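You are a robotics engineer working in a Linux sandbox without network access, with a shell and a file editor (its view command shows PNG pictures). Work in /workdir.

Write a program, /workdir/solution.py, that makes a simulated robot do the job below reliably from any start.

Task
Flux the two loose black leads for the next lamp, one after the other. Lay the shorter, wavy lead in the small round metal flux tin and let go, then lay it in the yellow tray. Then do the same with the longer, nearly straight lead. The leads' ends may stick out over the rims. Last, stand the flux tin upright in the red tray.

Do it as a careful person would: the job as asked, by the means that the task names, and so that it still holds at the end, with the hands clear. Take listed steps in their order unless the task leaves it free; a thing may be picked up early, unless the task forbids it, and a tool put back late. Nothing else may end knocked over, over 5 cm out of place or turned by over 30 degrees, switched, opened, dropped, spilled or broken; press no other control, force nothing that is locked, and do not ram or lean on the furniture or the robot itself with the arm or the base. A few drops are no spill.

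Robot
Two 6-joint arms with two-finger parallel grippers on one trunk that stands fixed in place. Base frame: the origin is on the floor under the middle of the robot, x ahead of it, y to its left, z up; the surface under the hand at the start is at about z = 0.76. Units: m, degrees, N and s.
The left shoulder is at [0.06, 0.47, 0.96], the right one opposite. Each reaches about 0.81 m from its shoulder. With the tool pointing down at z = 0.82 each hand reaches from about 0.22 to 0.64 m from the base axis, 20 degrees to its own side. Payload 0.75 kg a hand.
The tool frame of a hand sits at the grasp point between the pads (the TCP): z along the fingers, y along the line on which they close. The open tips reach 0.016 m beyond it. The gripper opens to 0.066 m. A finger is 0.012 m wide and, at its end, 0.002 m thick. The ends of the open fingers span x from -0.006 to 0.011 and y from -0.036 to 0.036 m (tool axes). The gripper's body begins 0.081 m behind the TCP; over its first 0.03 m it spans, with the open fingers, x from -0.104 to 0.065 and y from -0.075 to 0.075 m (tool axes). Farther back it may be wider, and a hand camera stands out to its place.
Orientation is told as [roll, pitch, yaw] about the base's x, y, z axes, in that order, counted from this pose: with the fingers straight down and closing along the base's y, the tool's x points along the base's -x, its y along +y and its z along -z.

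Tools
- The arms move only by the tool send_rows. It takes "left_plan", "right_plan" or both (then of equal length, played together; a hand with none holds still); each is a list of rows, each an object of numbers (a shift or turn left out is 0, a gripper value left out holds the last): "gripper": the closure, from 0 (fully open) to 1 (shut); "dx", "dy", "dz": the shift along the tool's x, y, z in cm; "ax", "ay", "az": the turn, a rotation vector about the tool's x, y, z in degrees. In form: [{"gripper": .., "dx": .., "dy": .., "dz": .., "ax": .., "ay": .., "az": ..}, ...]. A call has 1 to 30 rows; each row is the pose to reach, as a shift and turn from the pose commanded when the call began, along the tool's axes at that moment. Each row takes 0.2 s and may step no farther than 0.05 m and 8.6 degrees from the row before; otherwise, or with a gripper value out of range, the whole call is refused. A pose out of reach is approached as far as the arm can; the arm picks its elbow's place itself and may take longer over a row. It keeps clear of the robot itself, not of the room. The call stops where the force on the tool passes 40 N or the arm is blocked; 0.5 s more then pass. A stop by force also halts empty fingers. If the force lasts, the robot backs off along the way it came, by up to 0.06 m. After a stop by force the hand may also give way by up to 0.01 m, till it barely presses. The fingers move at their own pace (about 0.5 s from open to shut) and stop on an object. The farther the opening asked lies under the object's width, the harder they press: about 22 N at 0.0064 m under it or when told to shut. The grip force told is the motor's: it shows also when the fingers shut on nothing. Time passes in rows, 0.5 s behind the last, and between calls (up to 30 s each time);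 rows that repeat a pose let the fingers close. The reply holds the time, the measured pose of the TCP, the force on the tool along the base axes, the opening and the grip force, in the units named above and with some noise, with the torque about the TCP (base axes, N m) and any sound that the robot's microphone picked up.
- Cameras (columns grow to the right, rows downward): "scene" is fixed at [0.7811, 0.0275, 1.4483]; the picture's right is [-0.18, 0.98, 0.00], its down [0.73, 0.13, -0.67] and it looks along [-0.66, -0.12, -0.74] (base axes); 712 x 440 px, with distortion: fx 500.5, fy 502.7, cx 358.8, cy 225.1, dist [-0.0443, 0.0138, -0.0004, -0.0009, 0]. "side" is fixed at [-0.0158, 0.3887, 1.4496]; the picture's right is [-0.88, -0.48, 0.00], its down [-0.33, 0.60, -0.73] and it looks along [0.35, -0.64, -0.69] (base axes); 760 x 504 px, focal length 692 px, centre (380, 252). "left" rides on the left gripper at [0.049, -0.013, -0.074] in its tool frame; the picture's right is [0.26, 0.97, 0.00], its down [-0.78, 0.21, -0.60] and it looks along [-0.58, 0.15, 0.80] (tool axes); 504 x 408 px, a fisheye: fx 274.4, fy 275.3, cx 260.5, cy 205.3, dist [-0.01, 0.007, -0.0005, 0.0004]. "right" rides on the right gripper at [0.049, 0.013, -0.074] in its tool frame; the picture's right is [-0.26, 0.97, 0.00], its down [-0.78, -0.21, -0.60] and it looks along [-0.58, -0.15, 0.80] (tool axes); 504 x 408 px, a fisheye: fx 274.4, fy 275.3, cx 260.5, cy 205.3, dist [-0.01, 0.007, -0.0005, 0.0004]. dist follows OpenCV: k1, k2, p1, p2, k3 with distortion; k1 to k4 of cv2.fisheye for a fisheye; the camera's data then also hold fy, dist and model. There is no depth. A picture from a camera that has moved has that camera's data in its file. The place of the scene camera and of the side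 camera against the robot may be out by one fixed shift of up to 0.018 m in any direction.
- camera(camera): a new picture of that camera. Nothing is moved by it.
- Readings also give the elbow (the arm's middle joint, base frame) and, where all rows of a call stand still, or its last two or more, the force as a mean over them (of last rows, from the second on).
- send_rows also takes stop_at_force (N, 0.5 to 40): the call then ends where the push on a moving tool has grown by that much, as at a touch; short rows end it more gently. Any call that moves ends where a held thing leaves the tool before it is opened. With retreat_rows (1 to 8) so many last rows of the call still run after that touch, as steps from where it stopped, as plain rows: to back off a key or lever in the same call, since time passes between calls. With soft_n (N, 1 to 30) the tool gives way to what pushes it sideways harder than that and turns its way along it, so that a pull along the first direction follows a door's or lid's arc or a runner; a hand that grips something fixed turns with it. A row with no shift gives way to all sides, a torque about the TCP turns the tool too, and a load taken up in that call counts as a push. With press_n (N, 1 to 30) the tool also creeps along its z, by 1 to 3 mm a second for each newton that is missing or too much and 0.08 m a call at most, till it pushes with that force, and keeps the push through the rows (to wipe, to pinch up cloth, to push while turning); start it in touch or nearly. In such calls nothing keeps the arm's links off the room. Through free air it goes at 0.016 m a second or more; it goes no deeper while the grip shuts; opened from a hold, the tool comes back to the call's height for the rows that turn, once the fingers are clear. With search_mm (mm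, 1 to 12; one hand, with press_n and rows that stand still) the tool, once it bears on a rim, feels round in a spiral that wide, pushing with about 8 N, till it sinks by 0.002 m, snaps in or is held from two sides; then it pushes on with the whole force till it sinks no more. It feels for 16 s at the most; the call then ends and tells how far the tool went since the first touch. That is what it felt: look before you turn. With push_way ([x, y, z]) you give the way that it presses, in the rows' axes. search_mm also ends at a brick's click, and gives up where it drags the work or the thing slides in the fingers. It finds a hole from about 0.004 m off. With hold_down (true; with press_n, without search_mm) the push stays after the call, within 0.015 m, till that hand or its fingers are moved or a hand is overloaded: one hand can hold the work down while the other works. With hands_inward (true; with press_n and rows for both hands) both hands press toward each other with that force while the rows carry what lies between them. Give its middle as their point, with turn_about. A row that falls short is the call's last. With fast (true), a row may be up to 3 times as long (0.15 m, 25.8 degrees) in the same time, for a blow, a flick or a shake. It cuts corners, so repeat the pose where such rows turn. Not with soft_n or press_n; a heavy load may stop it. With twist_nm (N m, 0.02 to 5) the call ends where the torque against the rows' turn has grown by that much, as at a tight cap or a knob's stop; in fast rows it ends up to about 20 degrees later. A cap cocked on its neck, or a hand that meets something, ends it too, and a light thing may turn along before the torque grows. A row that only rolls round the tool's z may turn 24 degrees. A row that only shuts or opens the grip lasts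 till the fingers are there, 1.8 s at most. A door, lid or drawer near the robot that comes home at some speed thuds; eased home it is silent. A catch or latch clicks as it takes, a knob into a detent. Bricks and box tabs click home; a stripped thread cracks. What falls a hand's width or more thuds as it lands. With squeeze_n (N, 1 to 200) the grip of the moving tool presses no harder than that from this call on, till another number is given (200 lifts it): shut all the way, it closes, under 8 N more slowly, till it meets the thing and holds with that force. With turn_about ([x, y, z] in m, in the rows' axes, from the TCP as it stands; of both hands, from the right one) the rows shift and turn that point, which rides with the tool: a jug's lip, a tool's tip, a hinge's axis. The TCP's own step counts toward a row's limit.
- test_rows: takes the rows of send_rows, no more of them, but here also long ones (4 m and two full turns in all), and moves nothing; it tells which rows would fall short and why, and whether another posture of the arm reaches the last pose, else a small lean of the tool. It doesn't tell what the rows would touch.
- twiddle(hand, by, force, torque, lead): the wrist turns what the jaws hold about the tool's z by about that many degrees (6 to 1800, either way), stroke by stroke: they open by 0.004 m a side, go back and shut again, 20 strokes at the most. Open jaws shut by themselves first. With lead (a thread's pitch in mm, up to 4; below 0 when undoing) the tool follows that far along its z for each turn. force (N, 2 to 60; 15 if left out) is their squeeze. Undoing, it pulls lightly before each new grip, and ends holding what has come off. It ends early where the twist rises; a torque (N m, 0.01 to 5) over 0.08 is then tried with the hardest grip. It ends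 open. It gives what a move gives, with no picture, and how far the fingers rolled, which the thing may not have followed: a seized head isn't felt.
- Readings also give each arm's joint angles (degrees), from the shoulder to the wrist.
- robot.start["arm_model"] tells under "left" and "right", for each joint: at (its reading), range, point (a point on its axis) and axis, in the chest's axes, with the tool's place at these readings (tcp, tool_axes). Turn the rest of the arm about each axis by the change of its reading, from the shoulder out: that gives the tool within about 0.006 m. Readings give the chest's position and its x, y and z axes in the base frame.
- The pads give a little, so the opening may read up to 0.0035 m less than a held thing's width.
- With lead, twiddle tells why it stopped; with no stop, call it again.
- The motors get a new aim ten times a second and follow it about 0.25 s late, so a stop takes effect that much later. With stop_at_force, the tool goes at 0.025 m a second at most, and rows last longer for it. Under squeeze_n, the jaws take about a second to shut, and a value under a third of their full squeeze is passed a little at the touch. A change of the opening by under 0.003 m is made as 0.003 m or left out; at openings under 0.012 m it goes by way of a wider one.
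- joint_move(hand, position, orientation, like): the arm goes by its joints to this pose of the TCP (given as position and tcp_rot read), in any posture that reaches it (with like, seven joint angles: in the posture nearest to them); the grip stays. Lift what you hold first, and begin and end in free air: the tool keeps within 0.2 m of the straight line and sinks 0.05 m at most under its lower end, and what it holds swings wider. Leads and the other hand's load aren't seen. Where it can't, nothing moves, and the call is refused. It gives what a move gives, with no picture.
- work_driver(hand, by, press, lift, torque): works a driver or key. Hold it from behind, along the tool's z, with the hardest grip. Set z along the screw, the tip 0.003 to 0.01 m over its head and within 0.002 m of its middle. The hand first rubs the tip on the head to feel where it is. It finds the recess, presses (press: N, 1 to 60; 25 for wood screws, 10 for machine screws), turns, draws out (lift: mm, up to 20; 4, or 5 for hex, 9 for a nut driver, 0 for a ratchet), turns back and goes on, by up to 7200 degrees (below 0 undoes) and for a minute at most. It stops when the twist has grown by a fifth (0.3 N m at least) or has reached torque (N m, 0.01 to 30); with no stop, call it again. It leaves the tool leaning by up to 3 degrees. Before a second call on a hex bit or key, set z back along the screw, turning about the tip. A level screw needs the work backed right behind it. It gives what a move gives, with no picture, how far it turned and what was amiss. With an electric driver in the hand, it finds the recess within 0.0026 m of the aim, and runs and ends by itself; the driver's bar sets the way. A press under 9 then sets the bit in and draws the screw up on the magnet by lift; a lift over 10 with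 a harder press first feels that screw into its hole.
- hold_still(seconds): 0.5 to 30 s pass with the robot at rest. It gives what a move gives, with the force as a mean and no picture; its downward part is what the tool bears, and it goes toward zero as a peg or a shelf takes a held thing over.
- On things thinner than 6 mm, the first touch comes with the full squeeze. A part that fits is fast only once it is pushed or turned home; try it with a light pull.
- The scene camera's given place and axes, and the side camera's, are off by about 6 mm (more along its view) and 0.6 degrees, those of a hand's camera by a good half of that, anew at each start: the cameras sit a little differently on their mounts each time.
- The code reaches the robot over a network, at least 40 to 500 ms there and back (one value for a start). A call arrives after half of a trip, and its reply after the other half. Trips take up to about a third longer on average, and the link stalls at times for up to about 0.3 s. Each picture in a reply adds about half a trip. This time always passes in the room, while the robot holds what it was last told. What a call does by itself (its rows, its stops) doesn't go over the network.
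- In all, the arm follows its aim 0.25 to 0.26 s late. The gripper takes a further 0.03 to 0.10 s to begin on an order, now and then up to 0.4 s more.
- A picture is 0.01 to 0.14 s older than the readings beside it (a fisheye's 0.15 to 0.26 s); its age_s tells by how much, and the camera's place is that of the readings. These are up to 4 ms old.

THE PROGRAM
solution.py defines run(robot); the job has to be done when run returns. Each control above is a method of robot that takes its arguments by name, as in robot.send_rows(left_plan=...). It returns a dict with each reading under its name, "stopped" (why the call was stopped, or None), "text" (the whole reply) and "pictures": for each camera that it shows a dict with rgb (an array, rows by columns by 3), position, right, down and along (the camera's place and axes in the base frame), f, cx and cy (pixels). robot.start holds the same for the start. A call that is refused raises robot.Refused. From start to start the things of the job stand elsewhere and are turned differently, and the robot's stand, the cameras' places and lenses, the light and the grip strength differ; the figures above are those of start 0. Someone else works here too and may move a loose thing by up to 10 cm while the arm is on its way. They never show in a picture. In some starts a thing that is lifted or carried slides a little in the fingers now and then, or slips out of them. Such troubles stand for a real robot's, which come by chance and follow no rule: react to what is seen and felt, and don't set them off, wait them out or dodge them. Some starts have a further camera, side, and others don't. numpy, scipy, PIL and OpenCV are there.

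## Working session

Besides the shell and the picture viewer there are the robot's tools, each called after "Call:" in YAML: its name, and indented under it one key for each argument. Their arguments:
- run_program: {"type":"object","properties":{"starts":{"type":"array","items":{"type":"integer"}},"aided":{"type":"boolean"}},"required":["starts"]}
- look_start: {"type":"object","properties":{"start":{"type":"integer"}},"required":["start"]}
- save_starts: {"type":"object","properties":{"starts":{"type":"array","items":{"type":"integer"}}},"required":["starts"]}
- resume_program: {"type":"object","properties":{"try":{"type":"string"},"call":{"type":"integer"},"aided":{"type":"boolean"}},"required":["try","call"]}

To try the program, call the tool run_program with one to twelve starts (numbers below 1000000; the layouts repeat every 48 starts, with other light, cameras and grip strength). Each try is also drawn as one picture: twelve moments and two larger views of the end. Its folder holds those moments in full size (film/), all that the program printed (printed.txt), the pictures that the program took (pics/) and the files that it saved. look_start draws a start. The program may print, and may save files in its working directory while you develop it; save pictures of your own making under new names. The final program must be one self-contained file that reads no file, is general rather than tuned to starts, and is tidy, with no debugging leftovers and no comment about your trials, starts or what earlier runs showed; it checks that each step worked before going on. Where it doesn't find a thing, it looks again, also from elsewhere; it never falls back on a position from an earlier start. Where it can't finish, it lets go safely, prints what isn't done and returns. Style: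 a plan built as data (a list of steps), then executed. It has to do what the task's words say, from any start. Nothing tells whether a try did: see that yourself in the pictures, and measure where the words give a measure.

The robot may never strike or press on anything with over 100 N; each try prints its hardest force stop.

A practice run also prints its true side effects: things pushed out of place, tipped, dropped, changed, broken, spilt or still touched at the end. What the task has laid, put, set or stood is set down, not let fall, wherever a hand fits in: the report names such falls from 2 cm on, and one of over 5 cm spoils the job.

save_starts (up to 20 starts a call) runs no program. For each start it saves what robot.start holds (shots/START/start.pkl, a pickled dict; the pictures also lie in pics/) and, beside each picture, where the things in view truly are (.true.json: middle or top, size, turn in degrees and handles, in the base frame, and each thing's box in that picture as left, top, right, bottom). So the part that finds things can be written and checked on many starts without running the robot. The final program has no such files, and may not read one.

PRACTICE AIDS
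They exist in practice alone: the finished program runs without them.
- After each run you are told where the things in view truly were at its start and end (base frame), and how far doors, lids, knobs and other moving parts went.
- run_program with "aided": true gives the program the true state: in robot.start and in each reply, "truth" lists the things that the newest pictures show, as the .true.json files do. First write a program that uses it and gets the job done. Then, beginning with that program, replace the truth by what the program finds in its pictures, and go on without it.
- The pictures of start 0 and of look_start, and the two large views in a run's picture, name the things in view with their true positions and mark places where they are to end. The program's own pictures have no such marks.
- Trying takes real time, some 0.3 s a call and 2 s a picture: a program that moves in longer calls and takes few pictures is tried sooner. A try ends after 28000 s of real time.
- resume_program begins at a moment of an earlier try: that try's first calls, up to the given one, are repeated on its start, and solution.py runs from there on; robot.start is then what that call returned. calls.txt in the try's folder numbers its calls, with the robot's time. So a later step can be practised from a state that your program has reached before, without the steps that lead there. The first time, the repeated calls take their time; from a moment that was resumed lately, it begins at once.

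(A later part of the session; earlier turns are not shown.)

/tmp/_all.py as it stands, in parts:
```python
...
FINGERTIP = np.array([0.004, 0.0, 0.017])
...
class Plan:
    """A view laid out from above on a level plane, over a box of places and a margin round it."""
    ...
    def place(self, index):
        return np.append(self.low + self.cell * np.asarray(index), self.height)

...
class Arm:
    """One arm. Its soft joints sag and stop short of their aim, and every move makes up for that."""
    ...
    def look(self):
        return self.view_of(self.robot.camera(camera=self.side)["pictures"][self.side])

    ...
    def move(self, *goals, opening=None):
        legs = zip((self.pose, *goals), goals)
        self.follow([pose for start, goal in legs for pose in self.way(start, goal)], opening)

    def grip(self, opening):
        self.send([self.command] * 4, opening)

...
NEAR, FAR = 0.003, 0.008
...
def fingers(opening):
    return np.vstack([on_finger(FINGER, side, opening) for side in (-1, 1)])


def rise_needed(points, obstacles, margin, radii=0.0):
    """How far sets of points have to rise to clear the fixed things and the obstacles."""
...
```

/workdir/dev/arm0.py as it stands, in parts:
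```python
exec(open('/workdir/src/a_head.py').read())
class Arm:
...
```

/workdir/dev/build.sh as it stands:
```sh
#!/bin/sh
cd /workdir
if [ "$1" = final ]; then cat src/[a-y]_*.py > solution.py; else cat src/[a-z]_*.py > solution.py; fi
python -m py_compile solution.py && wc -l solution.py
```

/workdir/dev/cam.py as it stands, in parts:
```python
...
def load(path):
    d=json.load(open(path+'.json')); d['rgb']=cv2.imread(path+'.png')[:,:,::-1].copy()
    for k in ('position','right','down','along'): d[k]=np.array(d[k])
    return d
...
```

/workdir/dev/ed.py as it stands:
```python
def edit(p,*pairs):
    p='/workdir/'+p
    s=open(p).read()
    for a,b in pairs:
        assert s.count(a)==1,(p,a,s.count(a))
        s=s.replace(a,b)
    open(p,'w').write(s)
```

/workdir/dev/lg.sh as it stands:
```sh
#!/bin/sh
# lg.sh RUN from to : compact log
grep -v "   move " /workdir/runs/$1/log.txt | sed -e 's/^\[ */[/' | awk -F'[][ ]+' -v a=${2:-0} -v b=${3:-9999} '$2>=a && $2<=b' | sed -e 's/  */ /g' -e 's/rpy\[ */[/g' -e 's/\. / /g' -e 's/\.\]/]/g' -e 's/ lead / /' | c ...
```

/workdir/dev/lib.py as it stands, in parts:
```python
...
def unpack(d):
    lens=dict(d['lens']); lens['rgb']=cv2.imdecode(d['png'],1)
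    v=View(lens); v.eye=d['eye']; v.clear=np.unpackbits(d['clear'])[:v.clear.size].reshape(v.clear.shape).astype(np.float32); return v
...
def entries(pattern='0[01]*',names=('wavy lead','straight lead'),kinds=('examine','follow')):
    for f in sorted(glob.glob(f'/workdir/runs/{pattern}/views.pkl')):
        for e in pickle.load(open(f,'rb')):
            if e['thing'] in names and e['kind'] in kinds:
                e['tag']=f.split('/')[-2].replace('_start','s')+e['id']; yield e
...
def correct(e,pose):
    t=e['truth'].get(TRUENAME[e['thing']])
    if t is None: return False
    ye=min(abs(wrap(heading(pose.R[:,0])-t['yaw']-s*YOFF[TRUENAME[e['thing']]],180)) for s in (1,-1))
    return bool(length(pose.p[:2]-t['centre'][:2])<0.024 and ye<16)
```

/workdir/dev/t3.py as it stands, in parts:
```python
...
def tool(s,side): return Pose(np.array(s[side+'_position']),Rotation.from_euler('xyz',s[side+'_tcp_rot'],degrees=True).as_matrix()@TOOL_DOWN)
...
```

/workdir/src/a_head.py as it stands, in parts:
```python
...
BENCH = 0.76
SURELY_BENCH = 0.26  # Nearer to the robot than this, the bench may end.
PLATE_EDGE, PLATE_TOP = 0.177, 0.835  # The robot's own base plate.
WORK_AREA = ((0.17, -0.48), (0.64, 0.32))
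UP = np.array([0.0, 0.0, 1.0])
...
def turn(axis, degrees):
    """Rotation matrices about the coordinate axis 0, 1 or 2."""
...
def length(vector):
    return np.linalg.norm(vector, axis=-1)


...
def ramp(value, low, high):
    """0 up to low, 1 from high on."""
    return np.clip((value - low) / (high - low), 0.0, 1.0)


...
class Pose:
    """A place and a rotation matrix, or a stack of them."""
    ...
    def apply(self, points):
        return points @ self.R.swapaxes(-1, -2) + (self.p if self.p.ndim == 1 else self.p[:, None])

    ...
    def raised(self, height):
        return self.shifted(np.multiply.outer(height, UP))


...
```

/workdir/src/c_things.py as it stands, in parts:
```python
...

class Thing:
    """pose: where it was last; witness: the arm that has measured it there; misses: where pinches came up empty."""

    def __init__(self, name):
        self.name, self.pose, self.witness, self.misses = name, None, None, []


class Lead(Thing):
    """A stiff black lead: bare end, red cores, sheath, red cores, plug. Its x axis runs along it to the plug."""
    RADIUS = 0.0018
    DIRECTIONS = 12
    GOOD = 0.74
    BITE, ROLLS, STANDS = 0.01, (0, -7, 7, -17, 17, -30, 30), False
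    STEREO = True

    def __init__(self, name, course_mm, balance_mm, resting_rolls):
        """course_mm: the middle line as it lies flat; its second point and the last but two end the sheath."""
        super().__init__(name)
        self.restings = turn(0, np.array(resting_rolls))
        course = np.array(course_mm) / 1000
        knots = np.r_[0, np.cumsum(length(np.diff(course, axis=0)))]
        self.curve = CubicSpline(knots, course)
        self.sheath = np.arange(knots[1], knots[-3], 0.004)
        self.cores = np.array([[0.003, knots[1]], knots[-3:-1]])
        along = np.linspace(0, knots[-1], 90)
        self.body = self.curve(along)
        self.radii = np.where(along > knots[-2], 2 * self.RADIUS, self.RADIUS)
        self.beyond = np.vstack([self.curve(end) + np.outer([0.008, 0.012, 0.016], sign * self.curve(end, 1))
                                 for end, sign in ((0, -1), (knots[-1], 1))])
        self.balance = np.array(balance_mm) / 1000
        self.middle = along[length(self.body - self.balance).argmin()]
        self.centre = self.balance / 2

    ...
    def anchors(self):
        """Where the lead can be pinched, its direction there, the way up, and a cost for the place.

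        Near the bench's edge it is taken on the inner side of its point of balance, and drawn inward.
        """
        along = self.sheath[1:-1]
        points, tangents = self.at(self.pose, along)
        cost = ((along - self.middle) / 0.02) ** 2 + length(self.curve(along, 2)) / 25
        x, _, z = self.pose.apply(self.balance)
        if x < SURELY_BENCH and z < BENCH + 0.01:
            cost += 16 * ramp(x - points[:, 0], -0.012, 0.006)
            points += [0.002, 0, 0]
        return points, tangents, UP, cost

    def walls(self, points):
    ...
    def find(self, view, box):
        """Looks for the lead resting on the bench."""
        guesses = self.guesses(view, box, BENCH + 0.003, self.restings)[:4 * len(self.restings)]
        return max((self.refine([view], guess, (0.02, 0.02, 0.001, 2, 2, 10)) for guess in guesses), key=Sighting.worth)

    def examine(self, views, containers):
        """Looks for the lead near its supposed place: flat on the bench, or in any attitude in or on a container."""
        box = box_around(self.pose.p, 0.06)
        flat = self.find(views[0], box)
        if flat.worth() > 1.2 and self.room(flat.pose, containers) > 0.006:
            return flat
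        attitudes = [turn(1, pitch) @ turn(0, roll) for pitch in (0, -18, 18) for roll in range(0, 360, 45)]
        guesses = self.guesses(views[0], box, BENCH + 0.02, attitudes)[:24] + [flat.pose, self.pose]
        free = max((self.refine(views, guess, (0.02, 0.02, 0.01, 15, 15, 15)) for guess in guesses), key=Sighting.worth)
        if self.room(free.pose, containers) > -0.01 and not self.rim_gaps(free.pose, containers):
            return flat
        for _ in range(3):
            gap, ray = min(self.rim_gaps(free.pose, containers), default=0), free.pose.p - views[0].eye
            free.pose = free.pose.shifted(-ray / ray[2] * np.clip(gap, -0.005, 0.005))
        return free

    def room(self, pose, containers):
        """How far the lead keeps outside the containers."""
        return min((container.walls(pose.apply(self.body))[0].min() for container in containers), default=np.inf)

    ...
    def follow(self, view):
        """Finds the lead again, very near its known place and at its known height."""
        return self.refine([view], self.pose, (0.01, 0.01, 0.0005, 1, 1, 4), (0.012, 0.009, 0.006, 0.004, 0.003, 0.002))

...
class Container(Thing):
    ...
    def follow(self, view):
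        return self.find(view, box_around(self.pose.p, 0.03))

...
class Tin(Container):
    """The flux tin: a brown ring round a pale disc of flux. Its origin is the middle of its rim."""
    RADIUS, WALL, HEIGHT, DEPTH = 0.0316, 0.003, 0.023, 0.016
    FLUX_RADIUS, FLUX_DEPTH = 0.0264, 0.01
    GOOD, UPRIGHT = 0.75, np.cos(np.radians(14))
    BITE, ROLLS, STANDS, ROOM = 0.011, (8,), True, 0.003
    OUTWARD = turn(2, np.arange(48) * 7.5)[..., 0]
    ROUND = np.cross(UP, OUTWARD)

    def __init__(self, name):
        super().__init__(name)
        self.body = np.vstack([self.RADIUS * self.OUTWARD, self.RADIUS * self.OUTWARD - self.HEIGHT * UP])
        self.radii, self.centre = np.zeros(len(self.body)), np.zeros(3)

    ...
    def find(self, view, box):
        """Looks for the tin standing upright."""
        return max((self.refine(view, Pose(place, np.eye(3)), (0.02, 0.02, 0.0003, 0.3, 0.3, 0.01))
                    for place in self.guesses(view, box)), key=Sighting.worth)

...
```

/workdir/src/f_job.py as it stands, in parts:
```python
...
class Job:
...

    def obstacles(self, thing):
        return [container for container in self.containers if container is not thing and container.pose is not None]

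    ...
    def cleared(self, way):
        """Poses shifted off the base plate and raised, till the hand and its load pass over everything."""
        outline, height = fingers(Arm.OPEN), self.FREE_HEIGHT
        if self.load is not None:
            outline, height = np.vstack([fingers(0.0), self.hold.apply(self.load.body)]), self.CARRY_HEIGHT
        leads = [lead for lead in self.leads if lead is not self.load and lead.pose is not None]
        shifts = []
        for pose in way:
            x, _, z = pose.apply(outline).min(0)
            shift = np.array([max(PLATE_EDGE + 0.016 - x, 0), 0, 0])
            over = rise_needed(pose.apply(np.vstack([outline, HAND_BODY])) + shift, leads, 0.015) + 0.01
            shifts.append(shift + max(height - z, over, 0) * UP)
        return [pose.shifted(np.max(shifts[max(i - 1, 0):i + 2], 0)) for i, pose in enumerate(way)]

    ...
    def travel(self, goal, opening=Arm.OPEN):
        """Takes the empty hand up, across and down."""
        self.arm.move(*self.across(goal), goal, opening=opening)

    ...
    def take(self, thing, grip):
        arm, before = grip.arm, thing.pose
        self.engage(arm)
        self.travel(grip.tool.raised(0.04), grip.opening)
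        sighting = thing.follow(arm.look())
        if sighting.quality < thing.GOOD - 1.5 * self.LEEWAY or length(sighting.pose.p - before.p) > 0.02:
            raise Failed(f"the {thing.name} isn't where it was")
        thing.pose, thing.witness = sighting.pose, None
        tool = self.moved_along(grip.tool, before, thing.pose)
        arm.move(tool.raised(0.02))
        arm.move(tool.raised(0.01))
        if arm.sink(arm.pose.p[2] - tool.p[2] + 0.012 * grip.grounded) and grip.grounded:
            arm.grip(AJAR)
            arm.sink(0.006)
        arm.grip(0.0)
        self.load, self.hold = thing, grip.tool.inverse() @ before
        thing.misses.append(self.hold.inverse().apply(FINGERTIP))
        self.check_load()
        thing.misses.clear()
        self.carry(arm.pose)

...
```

```bash
cd /workdir/dev; sh lg.sh 012_start12 0 50 200 | grep -E "take|lay|sink|follow|grip|examine w"; python - <<'E'
import pickle
for r,ids in (('012_start10',('v05','v06','v07','v10','v11','v12')),('012_start12',('v03','v04','v05'))):
  for e in pickle.load(open(f'/workdir/runs/{r}/views.pkl','rb')):
    if e['id'] in ids:
        print(r,e['id'],[(n[:6],t['centre'],t['yaw'],t['foot_top_z'],t['size']) for n,t in e['truth'].items() if n in('flux tin','threaded housing wire')])
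E
ls ../runs/012_start10/pics | head -40 | tr '\n' ' '; ls ../runs/012_start10/film
```

```text
[7 23.9] v02 examine wavy q1.00 s1.00 (231,80,762.8) [0 -1 -100] d[ 12 -17 -0] 0.2s TRUE [232 82 765] yaw -92.0 tilt 0 z [0.759, 0.771]
[7 23.9] take right cost 29.7 (239,56,777.4) [-0 -10 130] open 0.022 grounded True anchor [23 13 -3]
[9 33.1] v03 follow wavy q0.88 s0.69 (234,79,762.8) [0 -0 -98] d[ 3 -1 -0] 0.0s TRUE [232 82 765] yaw -92.0 tilt 0 z [0.759, 0.771]
[18 43.0] sink 22 touch=True tipz=762.6 787.3/4 785.9/5 784.3/6 781.9/5 780.0/8 780.0/11 780.0/12 780.0/9
[19 44.4] grip 0.01 -> 0.0109 push 9.6 z 779.9
[22 47.5] sink 6 touch=True tipz=762.5 779.9/10 779.9/11 779.9/15 779.9/11
[23 49.1] grip 0.0 -> 0.0051 push 8.8 z 779.7
[26 53.4] v04 follow flux tin q0.98 s0.67 (311,-57,783.0) [-0 0 0] d[ 0 -0 -0] 0.1s TRUE [311 -52 771] yaw 116.0 tilt 0 z [0.76, 0.783]
[26 53.4] lay cost 21.8 (314,-79,804.1) [-5 -5 120] open 0.022 thing (312,-55,788.2) [8 -0 -110] width 0.0051
[32 61.4] sink 10 touch=False tipz=787.7 815.1/6 811.8/6 809.6/7 807.2/6 804.9/7
[33 63.0] grip 0.022 -> 0.0222 push 5.2 z 804.4
[38 70.1] v05 examine wavy q0.95 s1.00 (301,-60,791.0) [39 26 -91] d[-11 -5 2] 1.1s TRUE [304 -55 786] yaw -88.0 tilt 0 z [0.76, 0.811]
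[45 91.2] v07 examine wavy q0.97 s1.00 (299,-49,787.2) [33 17 -86] d[-1 11 -4] 1.1s TRUE [304 -55 786] yaw -88.0 tilt 0 z [0.76, 0.811]
[45 91.2] take left cost 20.9 (286,-18,797.7) [7 10 -101] open 0.022 grounded False anchor [-35 -15 -10]
[47 96.8] v08 follow wavy q0.88 s0.69 (303,-51,787.2) [33 17 -85] d[ 4 -2 0] 0.0s TRUE [304 -55 786] yaw -88.0 tilt 0 z [0.76, 0.811]
012_start10 v05 [('thread', [0.245, 0.045, 0.764], -95.0, [0.757, 0.772], [0.135, 0.017, 0.053]), ('flux t', [0.385, -0.015, 0.771], -175.0, [0.76, 0.783], [0.065, 0.065, 0.023])]
012_start10 v06 [('thread', [0.387, 0.016, 0.787], -107.0, [0.76, 0.815], [0.135, 0.017, 0.053]), ('flux t', [0.385, -0.015, 0.771], -175.0, [0.76, 0.783], [0.065, 0.065, 0.023])]
012_start10 v07 [('thread', [0.377, -0.015, 0.785], -115.0, [0.76, 0.81], [0.135, 0.017, 0.053]), ('flux t', [0.385, -0.015, 0.771], -175.0, [0.76, 0.783], [0.065, 0.065, 0.023])]
012_start10 v10 [('thread', [0.377, -0.015, 0.785], -115.0, [0.76, 0.81], [0.135, 0.017, 0.053]), ('flux t', [0.385, -0.015, 0.771], -175.0, [0.76, 0.783], [0.065, 0.065, 0.023])]
012_start10 v11 [('thread', [0.485, 0.077, 0.813], -34.0, [0.8, 0.826], [0.135, 0.017, 0.053]), ('flux t', [0.417, -0.006, 0.771], -117.0, [0.76, 0.783], [0.065, 0.065, 0.023])]
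012_start10 v12 [('thread', [0.469, 0.092, 0.769], -34.0, [0.763, 0.775], [0.135, 0.017, 0.053]), ('flux t', [0.417, -0.006, 0.771], -117.0, [0.76, 0.783], [0.065, 0.065, 0.023])]
012_start12 v03 [('thread', [0.232, 0.082, 0.765], -92.0, [0.759, 0.771], [0.135, 0.017, 0.053]), ('flux t', [0.311, -0.052, 0.771], 116.0, [0.76, 0.783], [0.065, 0.065, 0.023])]
012_start12 v04 [('thread', [0.288, -0.029, 0.785], -91.0, [0.76, 0.811], [0.135, 0.017, 0.053]), ('flux t', [0.311, -0.052, 0.771], 116.0, [0.76, 0.783], [0.065, 0.065, 0.023])]
012_start12 v05 [('thread', [0.304, -0.055, 0.786], -88.0, [0.76, 0.811], [0.135, 0.017, 0.053]), ('flux t', [0.311, -0.052, 0.771], 116.0, [0.76, 0.783], [0.065, 0.065, 0.023])]
000_left.json 000_left.png 000_right.json 000_right.png 000_scene.json 000_scene.png 000_side.json 000_side.png 004_right.json 004_right.png 007_right.json 007_right.png 009_right.json 009_right.png 012_right.json 012_right.png 017_right.json 017_right.png 019_right.json 019_right.png 022_right.json 022_right.png 044_right.json 044_right.png 057_right.json 057_right.png 059_right.json 059_right.png 062_right.json 062_right.png 067_left.json 067_left.png 069_left.json 069_left.png 072_left.json 072_left.png 085_left.json 085_left.png 098_left.json 098_left.png 00_0s.png
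01_31s.png
02_60s.png
03_78s.png
04_97s.png
05_122s.png
06_158s.png
07_192s.png
08_228s.png
09_269s.png
10_335s.png
11_392s.png
```

```bash
cd /workdir/dev; python - <<'E'
from ed import edit
edit('src/a_head.py',('SURELY_BENCH = 0.26  # Nearer to the robot than this, the bench may end.\n',''))
edit('src/c_things.py',
('''class Thing:
''','''def bench_edge(view, point):
    """The x at which the bench's wooden front edge is seen near a point."""
    plan = Plan(view, (point[:2] - [0.05, 0.04], point[:2] + [0.01, 0.04]), BENCH, 0.002, 0)
    warmth = np.log((plan.rgb[..., 0] + 20) / (plan.rgb[..., 2] + 20))
    wood = plan.seen & (warmth > np.median(warmth) + 0.2)
    rows = np.flatnonzero(wood.sum(1) > 0.3 * plan.seen.sum(1) + 2)
    return plan.place((rows[0], 0))[0] if len(rows) else -np.inf


class Thing:
'''),
('''        Near the bench's edge it is taken on the inner side of its point of balance, and drawn inward.
''','''        At the bench's edge it is taken where it lies farthest in, and drawn inward.
'''),
('''        cost = ((along - self.middle) / 0.02) ** 2 + length(self.curve(along, 2)) / 25
        x, _, z = self.pose.apply(self.balance)
        if x < SURELY_BENCH and z < BENCH + 0.01:
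            cost += 16 * ramp(x - points[:, 0], -0.012, 0.006)
            points += [0.002, 0, 0]
        return points, tangents, UP, cost
''','''        inward = points[:, 0] - self.edge
        cost = (((along - self.middle) / 0.02) ** 2 + length(self.curve(along, 2)) / 20
                + 24 * ramp(-inward, -0.014, 0.004))
        return points + np.outer(inward < 0.02, [0.002, 0, 0]), tangents, UP, cost
'''),
('''        self.restings = turn(0, np.array(resting_rolls))
''','''        self.restings, self.edge = turn(0, np.array(resting_rolls)), -np.inf
'''),
('''        flat = self.find(views[0], box)
''','''        flat = self.find(views[0], box)
        self.edge = bench_edge(views[0], flat.pose.p) if self.room(flat.pose, containers) > -0.01 else -np.inf
'''),
('BITE, ROLLS, STANDS = 0.01, (0, -7, 7, -17, 17, -30, 30), False','BITE, ROLLS, DROOP, STANDS = 0.01, (0, -7, 7, -17, 17, -30, 30), 0.25, False'),
('BITE, ROLLS, STANDS, ROOM = 0.011, (8,), True, 0.003','BITE, ROLLS, DROOP, STANDS, ROOM = 0.011, (8,), 0.05, True, 0.003'),
)
edit('src/f_job.py',
('''            outline, height = np.vstack([fingers(0.0), self.hold.apply(self.load.body)]), self.CARRY_HEIGHT
''','''            body = self.hold.apply(self.load.body)
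            drooping = body + np.outer(length(body - FINGERTIP), [0, 0, self.load.DROOP])
            outline, height = np.vstack([fingers(0.0), drooping]), self.CARRY_HEIGHT
'''),
('''        self.travel(grip.tool.raised(0.04), grip.opening)
        sighting = thing.follow(arm.look())
''','''        above = grip.tool.raised(0.04)
        roomy = rise_needed(above.apply(fingers(Arm.OPEN)), self.containers_in_place(), 0.015) < -FAR
        self.travel(above, Arm.OPEN if roomy else grip.opening)
        sighting = thing.follow(arm.look())
'''),
('''        arm.move(tool.raised(0.02))
''','''        arm.grip(grip.opening)
        arm.move(tool.raised(0.02))
'''),
('''    def obstacles(self, thing):
''','''    def obstacles(self, thing=None):
'''),
('self.containers_in_place()','self.obstacles()'))
E
cat > t23.py <<'E'
from lib import *
R={}
for e in entries('01[012]*',kinds=('examine',)):
    p=Pose(*e['after'])
    if p.p[2]>0.767 or not correct(e,p): continue
    x=bench_edge(unpack(e['views'][0]),p.p)
    if np.isfinite(x) or p.p[0]<0.26: R.setdefault(e['tag'].split('v')[0],[]).append('%s%.0f:%.0f'%(e['thing'][0],p.p[0]*1000,x*1000))
for k,v in R.items(): print(k,*v)
E
python t23.py
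```

```text
010s0 w430:380
010s1 w225:175 w346:302 w351:301
010s10 w252:250 w242:238 w242:238 w242:238 w242:238
010s29 w212:190 w211:187
010s3 w292:242
011s10 w252:250 w242:238
011s3 w292:242 w439:389
011s32 w259:-inf w259:-inf
011s4 w260:-inf
011s5 w253:-inf w249:-inf w404:354
011s6 s415:379
012s10 w252:248 w251:249
012s12 w231:193
012s18 w226:196
012s22 w484:434
012s30 w440:390
012s33 w219:199 w221:197
012s7 w428:378
```

```bash
cd /workdir/dev; python - <<'E'
from ed import edit
edit('src/c_things.py',(' if self.room(flat.pose, containers) > -0.01 else -np.inf\n','\n'))
E
sh build.sh
```

```text
1407 solution.py
```

Call:
run_program:
  starts: [10,29,8,9,11,13,14,15]
  aided: true

```text
start 10: the program ran to its end; ended at 398 s after 201 calls; force stops 0; side effects: none; picture: runs/013_start10/film.png
truly, at the start (base frame, m): threaded housing wire middle [0.245, 0.045, 0.764], turned -95.0 degrees; flux tin middle [0.385, -0.015, 0.771], turned -175.0 degrees; yellow parts tray middle [0.461, 0.091, 0.774], turned -6.0 degrees; connector lead middle [0.402, -0.155, 0.762], turned 127.0 degrees; red scrap tray middle [0.51, -0.08, 0.774], turned -90.0 degrees; board offcut middle [0.331, 0.213, 0.761], turned -124.0 degrees; board offcut middle [0.322, 0.231, 0.761], turned -96.0 degrees; board offcut middle [0.299, 0.249, 0.761], turned 173.0 degrees; insulation scrap middle [0.342, 0.262, 0.761], turned -122.0 degrees; insulation scrap middle [0.302, 0.277, 0.761], turned -144.0 degrees; wire stripper handle middle [0.347, 0.311, 0.765], turned to -0.0 degrees (shut 38.0, open 0.0); insulation scrap middle [0.295, 0.32, 0.761], turned -178.0 degrees; board offcut middle [0.323, 0.327, 0.761], turned -176.0 degrees; wire stripper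 middle [0.412, 0.312, 0.764], turned -88.0 degrees; insulation scrap middle [0.316, 0.333, 0.761], turned -170.0 degrees; long-nose pliers handle middle [0.49, 0.235, 0.766], turned to 0.0 degrees (shut 14.0, open 0.0)
truly, at the end (base frame, m): threaded housing wire middle [0.466, 0.09, 0.769], turned -146.0 degrees; flux tin middle [0.51, -0.081, 0.775], turned 133.0 degrees; yellow parts tray middle [0.461, 0.091, 0.774], turned -6.0 degrees; connector lead middle [0.464, 0.093, 0.787], turned -85.0 degrees; red scrap tray middle [0.511, -0.079, 0.774], turned -90.0 degrees; board offcut middle [0.323, 0.327, 0.761], turned -176.0 degrees; wire stripper handle middle [0.347, 0.311, 0.765], turned to -0.0 degrees (shut 38.0, open 0.0); led strip middle [0.311, 0.439, 0.764], turned -88.0 degrees; led strip middle [0.302, 0.44, 0.763], turned 94.0 degrees; led strip middle [0.328, 0.452, 0.766], turned -90.0 degrees; insulation scrap middle [0.342, 0.262, 0.761], turned -122.0 degrees; led strip middle [0.293, 0.47, 0.761], turned -90.0 degrees; led strip middle [0.328, 0.478, 0.762], turned -91.0 degrees; led strip middle [0.337, 0.483, 0.766], turned -90.0 degrees; board offcut middle [0.322, 0.231, 0.761], turned -96.0 degrees; led strip middle [0.368, 0.469, 0.765], turned 106.0 degrees
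truly, parts that move: wire stripper handle turns from 38 (shut) to 0 (open) degrees: -0 at the start, -0 to -0 on the way, -0 at the end; long-nose pliers handle turns from 14 (shut) to 0 (open) degrees: 0 at the start, 0 to 0 on the way, 0 at the end; fan switch turns from -11 (shut) to 11 (open) degrees: -11 at the start, -11 to -11 on the way, -11 at the end; fan rotor turns from 0 (shut) to 360 (open) degrees: 0.1 at the start, 0.1 to 0.1 on the way, 0.1 at the end; solder reel turns from 0 (shut) to 360 (open) degrees: -0 at the start, -0 to -0 on the way, -0 at the end; tester switch turns from -11 (shut) to 11 (open) degrees: -11 at the start, -11 to -11 on the way, -11 at the end; tester clamp arm turns from 0 (shut) to 105 (open) degrees: 105 at the start, 105 to 105 on the way, 105 at the end
Taking the wavy lead into the flux tin: the wavy lead isn't where it was.
All done.
calls 201 pics 39 t 397.8 real 352

start 29: the program ran to its end; ended at 324 s after 183 calls; force stops 0; side effects: none; picture: runs/013_start29/film.png
truly, at the start (base frame, m): threaded housing wire middle [0.213, 0.06, 0.765], turned 68.0 degrees; flux tin middle [0.312, -0.064, 0.771], turned 165.0 degrees; yellow parts tray middle [0.375, 0.075, 0.774], turned -159.0 degrees; connector lead middle [0.294, -0.256, 0.762], turned 167.0 degrees; red scrap tray middle [0.46, -0.08, 0.774], turned -90.0 degrees; board offcut middle [0.281, 0.213, 0.761], turned -124.0 degrees; board offcut middle [0.272, 0.231, 0.761], turned -96.0 degrees; long-nose pliers middle [0.474, 0.227, 0.766], turned -90.0 degrees; board offcut middle [0.249, 0.249, 0.761], turned 173.0 degrees; long-nose pliers handle middle [0.44, 0.235, 0.766], turned to 0.0 degrees (shut 14.0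, open 0.0); bag of black screws middle [0.424, 0.285, 0.773]; wire stripper middle [0.362, 0.312, 0.764], turned -88.0 degrees; wire stripper handle middle [0.297, 0.311, 0.765], turned to -0.0 degrees (shut 38.0, open 0.0); tester switch middle [0.542, -0.26, 0.786], turned to -11.0 degrees (shut -11.0, open 11.0); board offcut middle [0.273, 0.327, 0.761], turned -176.0 degrees; bag of nylon washers middle [0.469, 0.326, 0.777]
truly, at the end (base frame, m): threaded housing wire middle [0.378, 0.07, 0.769], turned 173.0 degrees; flux tin middle [0.462, -0.077, 0.775], turned 141.0 degrees; yellow parts tray middle [0.375, 0.075, 0.774], turned -159.0 degrees; connector lead middle [0.368, 0.078, 0.788], turned 144.0 degrees; red scrap tray middle [0.462, -0.077, 0.774], turned -90.0 degrees; wire stripper handle middle [0.297, 0.311, 0.765], turned to -0.0 degrees (shut 38.0, open 0.0); board offcut middle [0.273, 0.327, 0.761], turned -176.0 degrees; soldering iron middle [0.426, 0.55, 0.861], turned 52.0 degrees; wire stripper middle [0.362, 0.312, 0.764], turned -88.0 degrees; led strip middle [0.262, 0.439, 0.764], turned -88.0 degrees; led strip middle [0.278, 0.452, 0.766], turned -90.0 degrees; led strip middle [0.252, 0.44, 0.763], turned 94.0 degrees; led strip middle [0.319, 0.469, 0.765], turned 106.0 degrees; board offcut middle [0.249, 0.249, 0.761], turned 173.0 degrees; led strip middle [0.303, 0.478, 0.763], turned 89.0 degrees; led strip middle [0.287, 0.483, 0.766], turned -90.0 degrees
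truly, parts that move: long-nose pliers handle turns from 14 (shut) to 0 (open) degrees: 0 at the start, 0 to 0 on the way, 0 at the end; wire stripper handle turns from 38 (shut) to 0 (open) degrees: -0 at the start, -0 to -0 on the way, -0 at the end; tester switch turns from -11 (shut) to 11 (open) degrees: -11 at the start, -11 to -11 on the way, -11 at the end; fan rotor turns from 0 (shut) to 360 (open) degrees: 0.1 at the start, 0.1 to 0.1 on the way, 0.1 at the end; fan switch turns from -11 (shut) to 11 (open) degrees: -11 at the start, -11 to -11 on the way, -11 at the end; solder reel turns from 0 (shut) to 360 (open) degrees: -0 at the start, -0 to -0 on the way, -0 at the end; tester clamp arm turns from 0 (shut) to 105 (open) degrees: 105 at the start, 105 to 105 on the way, 105 at the end
All done.
calls 183 pics 34 t 323.6 real 303

start 8: the program ran to its end; ended at 358 s after 190 calls; force stops 0; side effects: none; picture: runs/013_start8/film.png
truly, at the start (base frame, m): threaded housing wire middle [0.307, 0.12, 0.765], turned 46.0 degrees; flux tin middle [0.329, -0.024, 0.771], turned 36.0 degrees; yellow parts tray middle [0.478, 0.081, 0.774], turned -162.0 degrees; connector lead middle [0.315, -0.151, 0.762], turned -10.0 degrees; red scrap tray middle [0.493, -0.102, 0.774], turned -179.0 degrees; board offcut middle [0.331, 0.213, 0.761], turned -124.0 degrees; board offcut middle [0.322, 0.231, 0.761], turned -96.0 degrees; board offcut middle [0.299, 0.249, 0.761], turned 173.0 degrees; insulation scrap middle [0.342, 0.262, 0.761], turned -122.0 degrees; insulation scrap middle [0.302, 0.277, 0.761], turned -144.0 degrees; wire stripper handle middle [0.347, 0.311, 0.765], turned to -0.0 degrees (shut 38.0, open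 0.0); long-nose pliers handle middle [0.49, 0.235, 0.766], turned to 0.0 degrees (shut 14.0, open 0.0); insulation scrap middle [0.295, 0.32, 0.761], turned -178.0 degrees; long-nose pliers middle [0.524, 0.227, 0.766], turned -90.0 degrees; wire stripper middle [0.412, 0.312, 0.764], turned -88.0 degrees; board offcut middle [0.323, 0.327, 0.761], turned -176.0 degrees
truly, at the end (base frame, m): threaded housing wire middle [0.471, 0.083, 0.769], turned 55.0 degrees; flux tin middle [0.496, -0.098, 0.775], turned 69.0 degrees; yellow parts tray middle [0.475, 0.083, 0.774], turned -162.0 degrees; connector lead middle [0.476, 0.081, 0.788], turned -43.0 degrees; red scrap tray middle [0.495, -0.101, 0.774], turned -179.0 degrees; board offcut middle [0.323, 0.327, 0.761], turned -176.0 degrees; wire stripper handle middle [0.347, 0.311, 0.765], turned to -0.0 degrees (shut 38.0, open 0.0); led strip middle [0.312, 0.439, 0.764], turned -88.0 degrees; led strip middle [0.302, 0.44, 0.763], turned 94.0 degrees; led strip middle [0.328, 0.452, 0.766], turned -90.0 degrees; insulation scrap middle [0.342, 0.262, 0.761], turned -122.0 degrees; board offcut middle [0.299, 0.249, 0.761], turned 173.0 degrees; led strip middle [0.293, 0.47, 0.761], turned -90.0 degrees; board offcut middle [0.322, 0.231, 0.761], turned -96.0 degrees; wire stripper middle [0.412, 0.312, 0.764], turned -88.0 degrees; led strip middle [0.337, 0.483, 0.766], turned -90.0 degrees
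truly, parts that move: wire stripper handle turns from 38 (shut) to 0 (open) degrees: -0 at the start, -0 to -0 on the way, -0 at the end; long-nose pliers handle turns from 14 (shut) to 0 (open) degrees: 0 at the start, 0 to 0 on the way, 0 at the end; fan switch turns from -11 (shut) to 11 (open) degrees: -11 at the start, -11 to -11 on the way, -11 at the end; fan rotor turns from 0 (shut) to 360 (open) degrees: 0.1 at the start, 0.1 to 0.1 on the way, 0.1 at the end; solder reel turns from 0 (shut) to 360 (open) degrees: -0 at the start, -0 to -0 on the way, -0 at the end; tester switch turns from -11 (shut) to 11 (open) degrees: -11 at the start, -11 to -11 on the way, -11 at the end; tester clamp arm turns from 0 (shut) to 105 (open) degrees: 105 at the start, 105 to 105 on the way, 105 at the end
All done.
calls 190 pics 36 t 357.9 real 328

start 9: the program ran to its end; ended at 328 s after 185 calls; force stops 0; side effects: none; picture: runs/013_start9/film.png
truly, at the start (base frame, m): threaded housing wire middle [0.263, 0.155, 0.765], turned -152.0 degrees; flux tin middle [0.325, -0.053, 0.771], turned -41.0 degrees; yellow parts tray middle [0.407, 0.089, 0.774], turned -110.0 degrees; connector lead middle [0.366, -0.245, 0.762], turned 59.0 degrees; red scrap tray middle [0.46, -0.08, 0.774], turned -90.0 degrees; board offcut middle [0.281, 0.213, 0.761], turned -124.0 degrees; board offcut middle [0.272, 0.231, 0.761], turned -96.0 degrees; board offcut middle [0.249, 0.249, 0.761], turned 173.0 degrees; tester switch middle [0.542, -0.26, 0.786], turned to -11.0 degrees (shut -11.0, open 11.0); insulation scrap middle [0.292, 0.262, 0.761], turned -122.0 degrees; insulation scrap middle [0.252, 0.277, 0.761], turned -144.0 degrees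; long-nose pliers middle [0.474, 0.227, 0.766], turned -90.0 degrees; wire stripper handle middle [0.297, 0.311, 0.765], turned to -0.0 degrees (shut 38.0, open 0.0); long-nose pliers handle middle [0.44, 0.235, 0.766], turned to 0.0 degrees (shut 14.0, open 0.0); wire stripper middle [0.362, 0.312, 0.764], turned -88.0 degrees; bag of black screws middle [0.424, 0.285, 0.773]
truly, at the end (base frame, m): threaded housing wire middle [0.414, 0.087, 0.769], turned -136.0 degrees; flux tin middle [0.46, -0.075, 0.775], turned -73.0 degrees; yellow parts tray middle [0.407, 0.089, 0.774], turned -110.0 degrees; connector lead middle [0.4, 0.109, 0.78], turned 123.0 degrees; red scrap tray middle [0.46, -0.079, 0.774], turned -90.0 degrees; wire stripper handle middle [0.297, 0.311, 0.765], turned to -0.0 degrees (shut 38.0, open 0.0); board offcut middle [0.273, 0.327, 0.761], turned -176.0 degrees; soldering iron middle [0.426, 0.55, 0.861], turned 52.0 degrees; wire stripper middle [0.362, 0.312, 0.764], turned -88.0 degrees; led strip middle [0.262, 0.439, 0.764], turned -88.0 degrees; led strip middle [0.278, 0.452, 0.766], turned -90.0 degrees; led strip middle [0.252, 0.44, 0.763], turned 94.0 degrees; led strip middle [0.319, 0.469, 0.765], turned 106.0 degrees; led strip middle [0.303, 0.478, 0.763], turned 89.0 degrees; led strip middle [0.287, 0.483, 0.766], turned -90.0 degrees; bag of black screws middle [0.424, 0.285, 0.773]
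truly, parts that move: tester switch turns from -11 (shut) to 11 (open) degrees: -11 at the start, -11 to -11 on the way, -11 at the end; wire stripper handle turns from 38 (shut) to 0 (open) degrees: -0 at the start, -0 to -0 on the way, -0 at the end; long-nose pliers handle turns from 14 (shut) to 0 (open) degrees: 0 at the start, 0 to 0 on the way, 0 at the end; fan rotor turns from 0 (shut) to 360 (open) degrees: 0.1 at the start, 0.1 to 0.1 on the way, 0.1 at the end; solder reel turns from 0 (shut) to 360 (open) degrees: -0 at the start, -0 to -0 on the way, -0 at the end; fan switch turns from -11 (shut) to 11 (open) degrees: -11 at the start, -11 to -11 on the way, -11 at the end; tester clamp arm turns from 0 (shut) to 105 (open) degrees: 105 at the start, 105 to 105 on the way, 105 at the end
All done.
calls 185 pics 36 t 327.5 real 310

start 11: the program ran to its end; ended at 269 s after 170 calls; force stops 0; side effects: none; picture: runs/013_start11/film.png
truly, at the start (base frame, m): threaded housing wire middle [0.276, 0.017, 0.765], turned -80.0 degrees; flux tin middle [0.284, -0.178, 0.771], turned -6.0 degrees; yellow parts tray middle [0.438, 0.023, 0.774], turned 10.0 degrees; connector lead middle [0.378, -0.321, 0.762], turned -120.0 degrees; red scrap tray middle [0.434, -0.166, 0.774], turned -13.0 degrees; tester switch middle [0.542, -0.31, 0.786], turned to -11.0 degrees (shut -11.0, open 11.0); fan rotor middle [0.5, -0.51, 0.844], turned to 0.1 degrees (shut 0.0, open 360.0); fan switch middle [0.454, -0.47, 0.776], turned to -11.0 degrees (shut -11.0, open 11.0); fume extractor fan middle [0.5, -0.51, 0.837], turned -90.0 degrees; tester clamp arm middle [0.674, -0.25, 0.876], turned to 105.0 degrees (shut 0.0, open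 105.0); board offcut middle [0.281, 0.163, 0.761], turned -124.0 degrees; board offcut middle [0.272, 0.181, 0.761], turned -96.0 degrees; board offcut middle [0.249, 0.199, 0.761], turned 173.0 degrees; long-nose pliers middle [0.474, 0.177, 0.766], turned -90.0 degrees; long-nose pliers handle middle [0.44, 0.185, 0.766], turned to 0.0 degrees (shut 14.0, open 0.0); wire stripper handle middle [0.297, 0.261, 0.765], turned to -0.0 degrees (shut 38.0, open 0.0)
truly, at the end (base frame, m): threaded housing wire middle [0.435, 0.02, 0.769], turned 159.0 degrees; flux tin middle [0.434, -0.163, 0.775], turned 25.0 degrees; yellow parts tray middle [0.433, 0.019, 0.774], turned 10.0 degrees; connector lead middle [0.456, 0.008, 0.786], turned -173.0 degrees; red scrap tray middle [0.435, -0.166, 0.774], turned -13.0 degrees; soldering iron middle [0.426, 0.5, 0.861], turned 52.0 degrees; led strip middle [0.278, 0.402, 0.766], turned -90.0 degrees; led strip middle [0.262, 0.389, 0.764], turned -88.0 degrees; led strip middle [0.252, 0.39, 0.763], turned 94.0 degrees; led strip middle [0.318, 0.419, 0.765], turned 106.0 degrees; led strip middle [0.287, 0.433, 0.766], turned -90.0 degrees; led strip middle [0.303, 0.428, 0.763], turned 89.0 degrees; led strip middle [0.278, 0.428, 0.762], turned -91.0 degrees; board offcut middle [0.273, 0.277, 0.761], turned -176.0 degrees; wire stripper handle middle [0.297, 0.261, 0.765], turned to -0.0 degrees (shut 38.0, open 0.0); led strip middle [0.316, 0.431, 0.761], turned -90.0 degrees
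truly, parts that move: tester switch turns from -11 (shut) to 11 (open) degrees: -11 at the start, -11 to -11 on the way, -11 at the end; fan rotor turns from 0 (shut) to 360 (open) degrees: 0.1 at the start, 0.1 to 0.1 on the way, 0.1 at the end; fan switch turns from -11 (shut) to 11 (open) degrees: -11 at the start, -11 to -11 on the way, -11 at the end; tester clamp arm turns from 0 (shut) to 105 (open) degrees: 105 at the start, 105 to 105 on the way, 105 at the end; long-nose pliers handle turns from 14 (shut) to 0 (open) degrees: 0 at the start, 0 to 0 on the way, 0 at the end; wire stripper handle turns from 38 (shut) to 0 (open) degrees: -0 at the start, -0 to -0 on the way, -0 at the end; solder reel turns from 0 (shut) to 360 (open) degrees: -0 at the start, -0 to -0 on the way, -0 at the end
All done.
calls 170 pics 30 t 269.2 real 261

start 13: the program ran to its end; ended at 324 s after 186 calls; force stops 0; side effects: none; picture: runs/013_start13/film.png
truly, at the start (base frame, m): threaded housing wire middle [0.279, 0.072, 0.765], turned -131.0 degrees; flux tin middle [0.333, -0.045, 0.771], turned 106.0 degrees; yellow parts tray middle [0.423, 0.078, 0.774], turned -18.0 degrees; connector lead middle [0.343, -0.233, 0.762], turned -78.0 degrees; red scrap tray middle [0.46, -0.08, 0.774], turned -90.0 degrees; board offcut middle [0.281, 0.213, 0.761], turned -124.0 degrees; board offcut middle [0.272, 0.231, 0.761], turned -96.0 degrees; insulation scrap middle [0.292, 0.262, 0.761], turned -122.0 degrees; board offcut middle [0.249, 0.249, 0.761], turned 173.0 degrees; long-nose pliers middle [0.474, 0.227, 0.766], turned -90.0 degrees; long-nose pliers handle middle [0.44, 0.235, 0.766], turned to 0.0 degrees (shut 14.0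, open 0.0); insulation scrap middle [0.252, 0.277, 0.761], turned -144.0 degrees; bag of black screws middle [0.424, 0.285, 0.773]; wire stripper middle [0.362, 0.312, 0.764], turned -88.0 degrees; wire stripper handle middle [0.297, 0.311, 0.765], turned to -0.0 degrees (shut 38.0, open 0.0); board offcut middle [0.273, 0.327, 0.761], turned -176.0 degrees
truly, at the end (base frame, m): threaded housing wire middle [0.423, 0.08, 0.772], turned 10.0 degrees; flux tin middle [0.462, -0.081, 0.775], turned 79.0 degrees; yellow parts tray middle [0.424, 0.079, 0.774], turned -18.0 degrees; connector lead middle [0.425, 0.078, 0.787], turned -95.0 degrees; red scrap tray middle [0.461, -0.078, 0.774], turned -90.0 degrees; wire stripper handle middle [0.297, 0.311, 0.765], turned to -0.0 degrees (shut 38.0, open 0.0); board offcut middle [0.273, 0.327, 0.761], turned -176.0 degrees; wire stripper middle [0.362, 0.312, 0.764], turned -88.0 degrees; soldering iron middle [0.426, 0.55, 0.861], turned 52.0 degrees; led strip middle [0.262, 0.439, 0.764], turned -88.0 degrees; led strip middle [0.278, 0.452, 0.766], turned -90.0 degrees; led strip middle [0.252, 0.44, 0.763], turned 94.0 degrees; board offcut middle [0.249, 0.249, 0.761], turned 173.0 degrees; led strip middle [0.319, 0.469, 0.765], turned 106.0 degrees; board offcut middle [0.272, 0.231, 0.761], turned -96.0 degrees; bag of black screws middle [0.424, 0.285, 0.773]
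truly, parts that move: long-nose pliers handle turns from 14 (shut) to 0 (open) degrees: 0 at the start, 0 to 0 on the way, 0 at the end; wire stripper handle turns from 38 (shut) to 0 (open) degrees: -0 at the start, -0 to -0 on the way, -0 at the end; fan rotor turns from 0 (shut) to 360 (open) degrees: 0.1 at the start, 0.1 to 0.1 on the way, 0.1 at the end; fan switch turns from -11 (shut) to 11 (open) degrees: -11 at the start, -11 to -11 on the way, -11 at the end; solder reel turns from 0 (shut) to 360 (open) degrees: -0 at the start, -0 to -0 on the way, -0 at the end; tester switch turns from -11 (shut) to 11 (open) degrees: -11 at the start, -11 to -11 on the way, -11 at the end; tester clamp arm turns from 0 (shut) to 105 (open) degrees: 105 at the start, 105 to 105 on the way, 105 at the end
All done.
calls 186 pics 35 t 323.8 real 318

start 14: the program ran to its end; ended at 390 s after 225 calls; force stops 0; side effects: pigtail was dropped, not set down; connector lead was let fall 5 cm into its place; picture: runs/013_start14/film.png
truly, at the start (base frame, m): threaded housing wire middle [0.285, 0.103, 0.765], turned -70.0 degrees; flux tin middle [0.249, -0.048, 0.771], turned -49.0 degrees; yellow parts tray middle [0.427, 0.104, 0.774], turned 15.0 degrees; connector lead middle [0.367, -0.226, 0.762], turned 34.0 degrees; red scrap tray middle [0.439, -0.043, 0.774], turned -164.0 degrees; board offcut middle [0.281, 0.213, 0.761], turned -124.0 degrees; board offcut middle [0.272, 0.231, 0.761], turned -96.0 degrees; insulation scrap middle [0.292, 0.262, 0.761], turned -122.0 degrees; board offcut middle [0.249, 0.249, 0.761], turned 173.0 degrees; long-nose pliers middle [0.474, 0.227, 0.766], turned -90.0 degrees; long-nose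 pliers handle middle [0.44, 0.235, 0.766], turned to 0.0 degrees (shut 14.0, open 0.0); insulation scrap middle [0.252, 0.277, 0.761], turned -144.0 degrees; bag of black screws middle [0.424, 0.285, 0.773]; wire stripper middle [0.362, 0.312, 0.764], turned -88.0 degrees; wire stripper handle middle [0.297, 0.311, 0.765], turned to -0.0 degrees (shut 38.0, open 0.0); board offcut middle [0.273, 0.327, 0.761], turned -176.0 degrees
truly, at the end (base frame, m): threaded housing wire middle [0.42, 0.106, 0.772], turned -18.0 degrees; flux tin middle [0.445, -0.027, 0.775], turned -105.0 degrees; yellow parts tray middle [0.427, 0.104, 0.774], turned 15.0 degrees; connector lead middle [0.452, 0.079, 0.778], turned 160.0 degrees; red scrap tray middle [0.44, -0.04, 0.774], turned -164.0 degrees; wire stripper handle middle [0.297, 0.311, 0.765], turned to -0.0 degrees (shut 38.0, open 0.0); board offcut middle [0.273, 0.327, 0.761], turned -176.0 degrees; insulation scrap middle [0.266, 0.333, 0.761], turned -170.0 degrees; wire stripper middle [0.362, 0.312, 0.764], turned -88.0 degrees; soldering iron middle [0.426, 0.55, 0.861], turned 52.0 degrees; led strip middle [0.262, 0.439, 0.764], turned -88.0 degrees; insulation scrap middle [0.292, 0.262, 0.761], turned -122.0 degrees; led strip middle [0.278, 0.452, 0.766], turned -90.0 degrees; led strip middle [0.252, 0.44, 0.763], turned 94.0 degrees; led strip middle [0.319, 0.469, 0.765], turned 106.0 degrees; board offcut middle [0.249, 0.249, 0.761], turned 173.0 degrees
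truly, parts that move: long-nose pliers handle turns from 14 (shut) to 0 (open) degrees: 0 at the start, 0 to 0 on the way, 0 at the end; wire stripper handle turns from 38 (shut) to 0 (open) degrees: -0 at the start, -0 to -0 on the way, -0 at the end; fan rotor turns from 0 (shut) to 360 (open) degrees: 0.1 at the start, 0.1 to 0.1 on the way, 0.1 at the end; fan switch turns from -11 (shut) to 11 (open) degrees: -11 at the start, -11 to -11 on the way, -11 at the end; tester switch turns from -11 (shut) to 11 (open) degrees: -11 at the start, -11 to -11 on the way, -11 at the end; solder reel turns from 0 (shut) to 360 (open) degrees: -0 at the start, -0 to -0 on the way, -0 at the end; tester clamp arm turns from 0 (shut) to 105 (open) degrees: 105 at the start, 105 to 105 on the way, 105 at the end
Taking the straight lead into the flux tin: the right arm was stopped: stopped in row 8 (right hand): the held thing left the tool; the commanded pose is now the measured one.
While letting go: the straight lead isn't in the fingers.
Taking the straight lead into the yellow tray: the straight lead isn't in the fingers.
Taking the flux tin into the red tray: the right arm was stopped: stopped in row 6 (right hand): the held thing left the tool; the commanded pose is now the measured one.
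While letting go: the flux tin isn't in the fingers.
All done.
calls 225 pics 43 t 390.1 real 359

start 15: the program ran to its end; ended at 669 s after 336 calls; force stops 0; side effects: none; picture: runs/013_start15/film.png
truly, at the start (base frame, m): threaded housing wire middle [0.351, 0.072, 0.765], turned 72.0 degrees; flux tin middle [0.295, -0.067, 0.771], turned 120.0 degrees; yellow parts tray middle [0.482, 0.067, 0.774], turned -170.0 degrees; connector lead middle [0.402, -0.254, 0.762], turned 103.0 degrees; red scrap tray middle [0.51, -0.08, 0.774], turned -90.0 degrees; board offcut middle [0.331, 0.213, 0.761], turned -124.0 degrees; board offcut middle [0.322, 0.231, 0.761], turned -96.0 degrees; long-nose pliers middle [0.524, 0.227, 0.766], turned -90.0 degrees; long-nose pliers handle middle [0.49, 0.235, 0.766], turned to 0.0 degrees (shut 14.0, open 0.0); board offcut middle [0.299, 0.249, 0.761], turned 173.0 degrees; bag of black screws middle [0.474, 0.285, 0.773]; wire stripper middle [0.412, 0.312, 0.764], turned -88.0 degrees; wire stripper handle middle [0.347, 0.311, 0.765], turned to -0.0 degrees (shut 38.0, open 0.0); board offcut middle [0.323, 0.327, 0.761], turned -176.0 degrees; bag of nylon washers middle [0.519, 0.326, 0.777]; insulating tape roll middle [0.578, 0.311, 0.768], turned -90.0 degrees
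truly, at the end (base frame, m): threaded housing wire middle [0.488, 0.059, 0.769], turned 163.0 degrees; flux tin middle [0.517, -0.071, 0.775], turned 48.0 degrees; yellow parts tray middle [0.485, 0.065, 0.774], turned -169.0 degrees; connector lead middle [0.475, 0.077, 0.782], turned 166.0 degrees; red scrap tray middle [0.511, -0.079, 0.774], turned -90.0 degrees; board offcut middle [0.323, 0.327, 0.761], turned -176.0 degrees; wire stripper handle middle [0.347, 0.311, 0.765], turned to -0.0 degrees (shut 38.0, open 0.0); led strip middle [0.312, 0.439, 0.764], turned -88.0 degrees; led strip middle [0.302, 0.44, 0.763], turned 94.0 degrees; led strip middle [0.328, 0.452, 0.766], turned -90.0 degrees; board offcut middle [0.299, 0.249, 0.761], turned 173.0 degrees; led strip middle [0.293, 0.47, 0.761], turned -90.0 degrees; board offcut middle [0.322, 0.231, 0.761], turned -96.0 degrees; wire stripper middle [0.412, 0.312, 0.764], turned -88.0 degrees; led strip middle [0.328, 0.478, 0.762], turned -91.0 degrees; led strip middle [0.337, 0.483, 0.766], turned -90.0 degrees
truly, parts that move: long-nose pliers handle turns from 14 (shut) to 0 (open) degrees: 0 at the start, 0 to 0 on the way, 0 at the end; wire stripper handle turns from 38 (shut) to 0 (open) degrees: -0 at the start, -0 to -0 on the way, -0 at the end; fan switch turns from -11 (shut) to 11 (open) degrees: -11 at the start, -11 to -11 on the way, -11 at the end; fan rotor turns from 0 (shut) to 360 (open) degrees: 0.1 at the start, 0.1 to 0.1 on the way, 0.1 at the end; tester switch turns from -11 (shut) to 11 (open) degrees: -11 at the start, -11 to -11 on the way, -11 at the end; solder reel turns from 0 (shut) to 360 (open) degrees: -0 at the start, -0 to -0 on the way, -0 at the end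; tester clamp arm turns from 0 (shut) to 105 (open) degrees: 105 at the start, 105 to 105 on the way, 105 at the end
Taking the wavy lead into the yellow tray: the wavy lead isn't in the fingers.
Taking the wavy lead into the yellow tray: the wavy lead isn't in the fingers.
Taking the straight lead into the flux tin: the flux tin isn't where it was.
Taking the straight lead into the flux tin: the flux tin isn't where it was.
All done.
calls 336 pics 79 t 668.5 real 608
```

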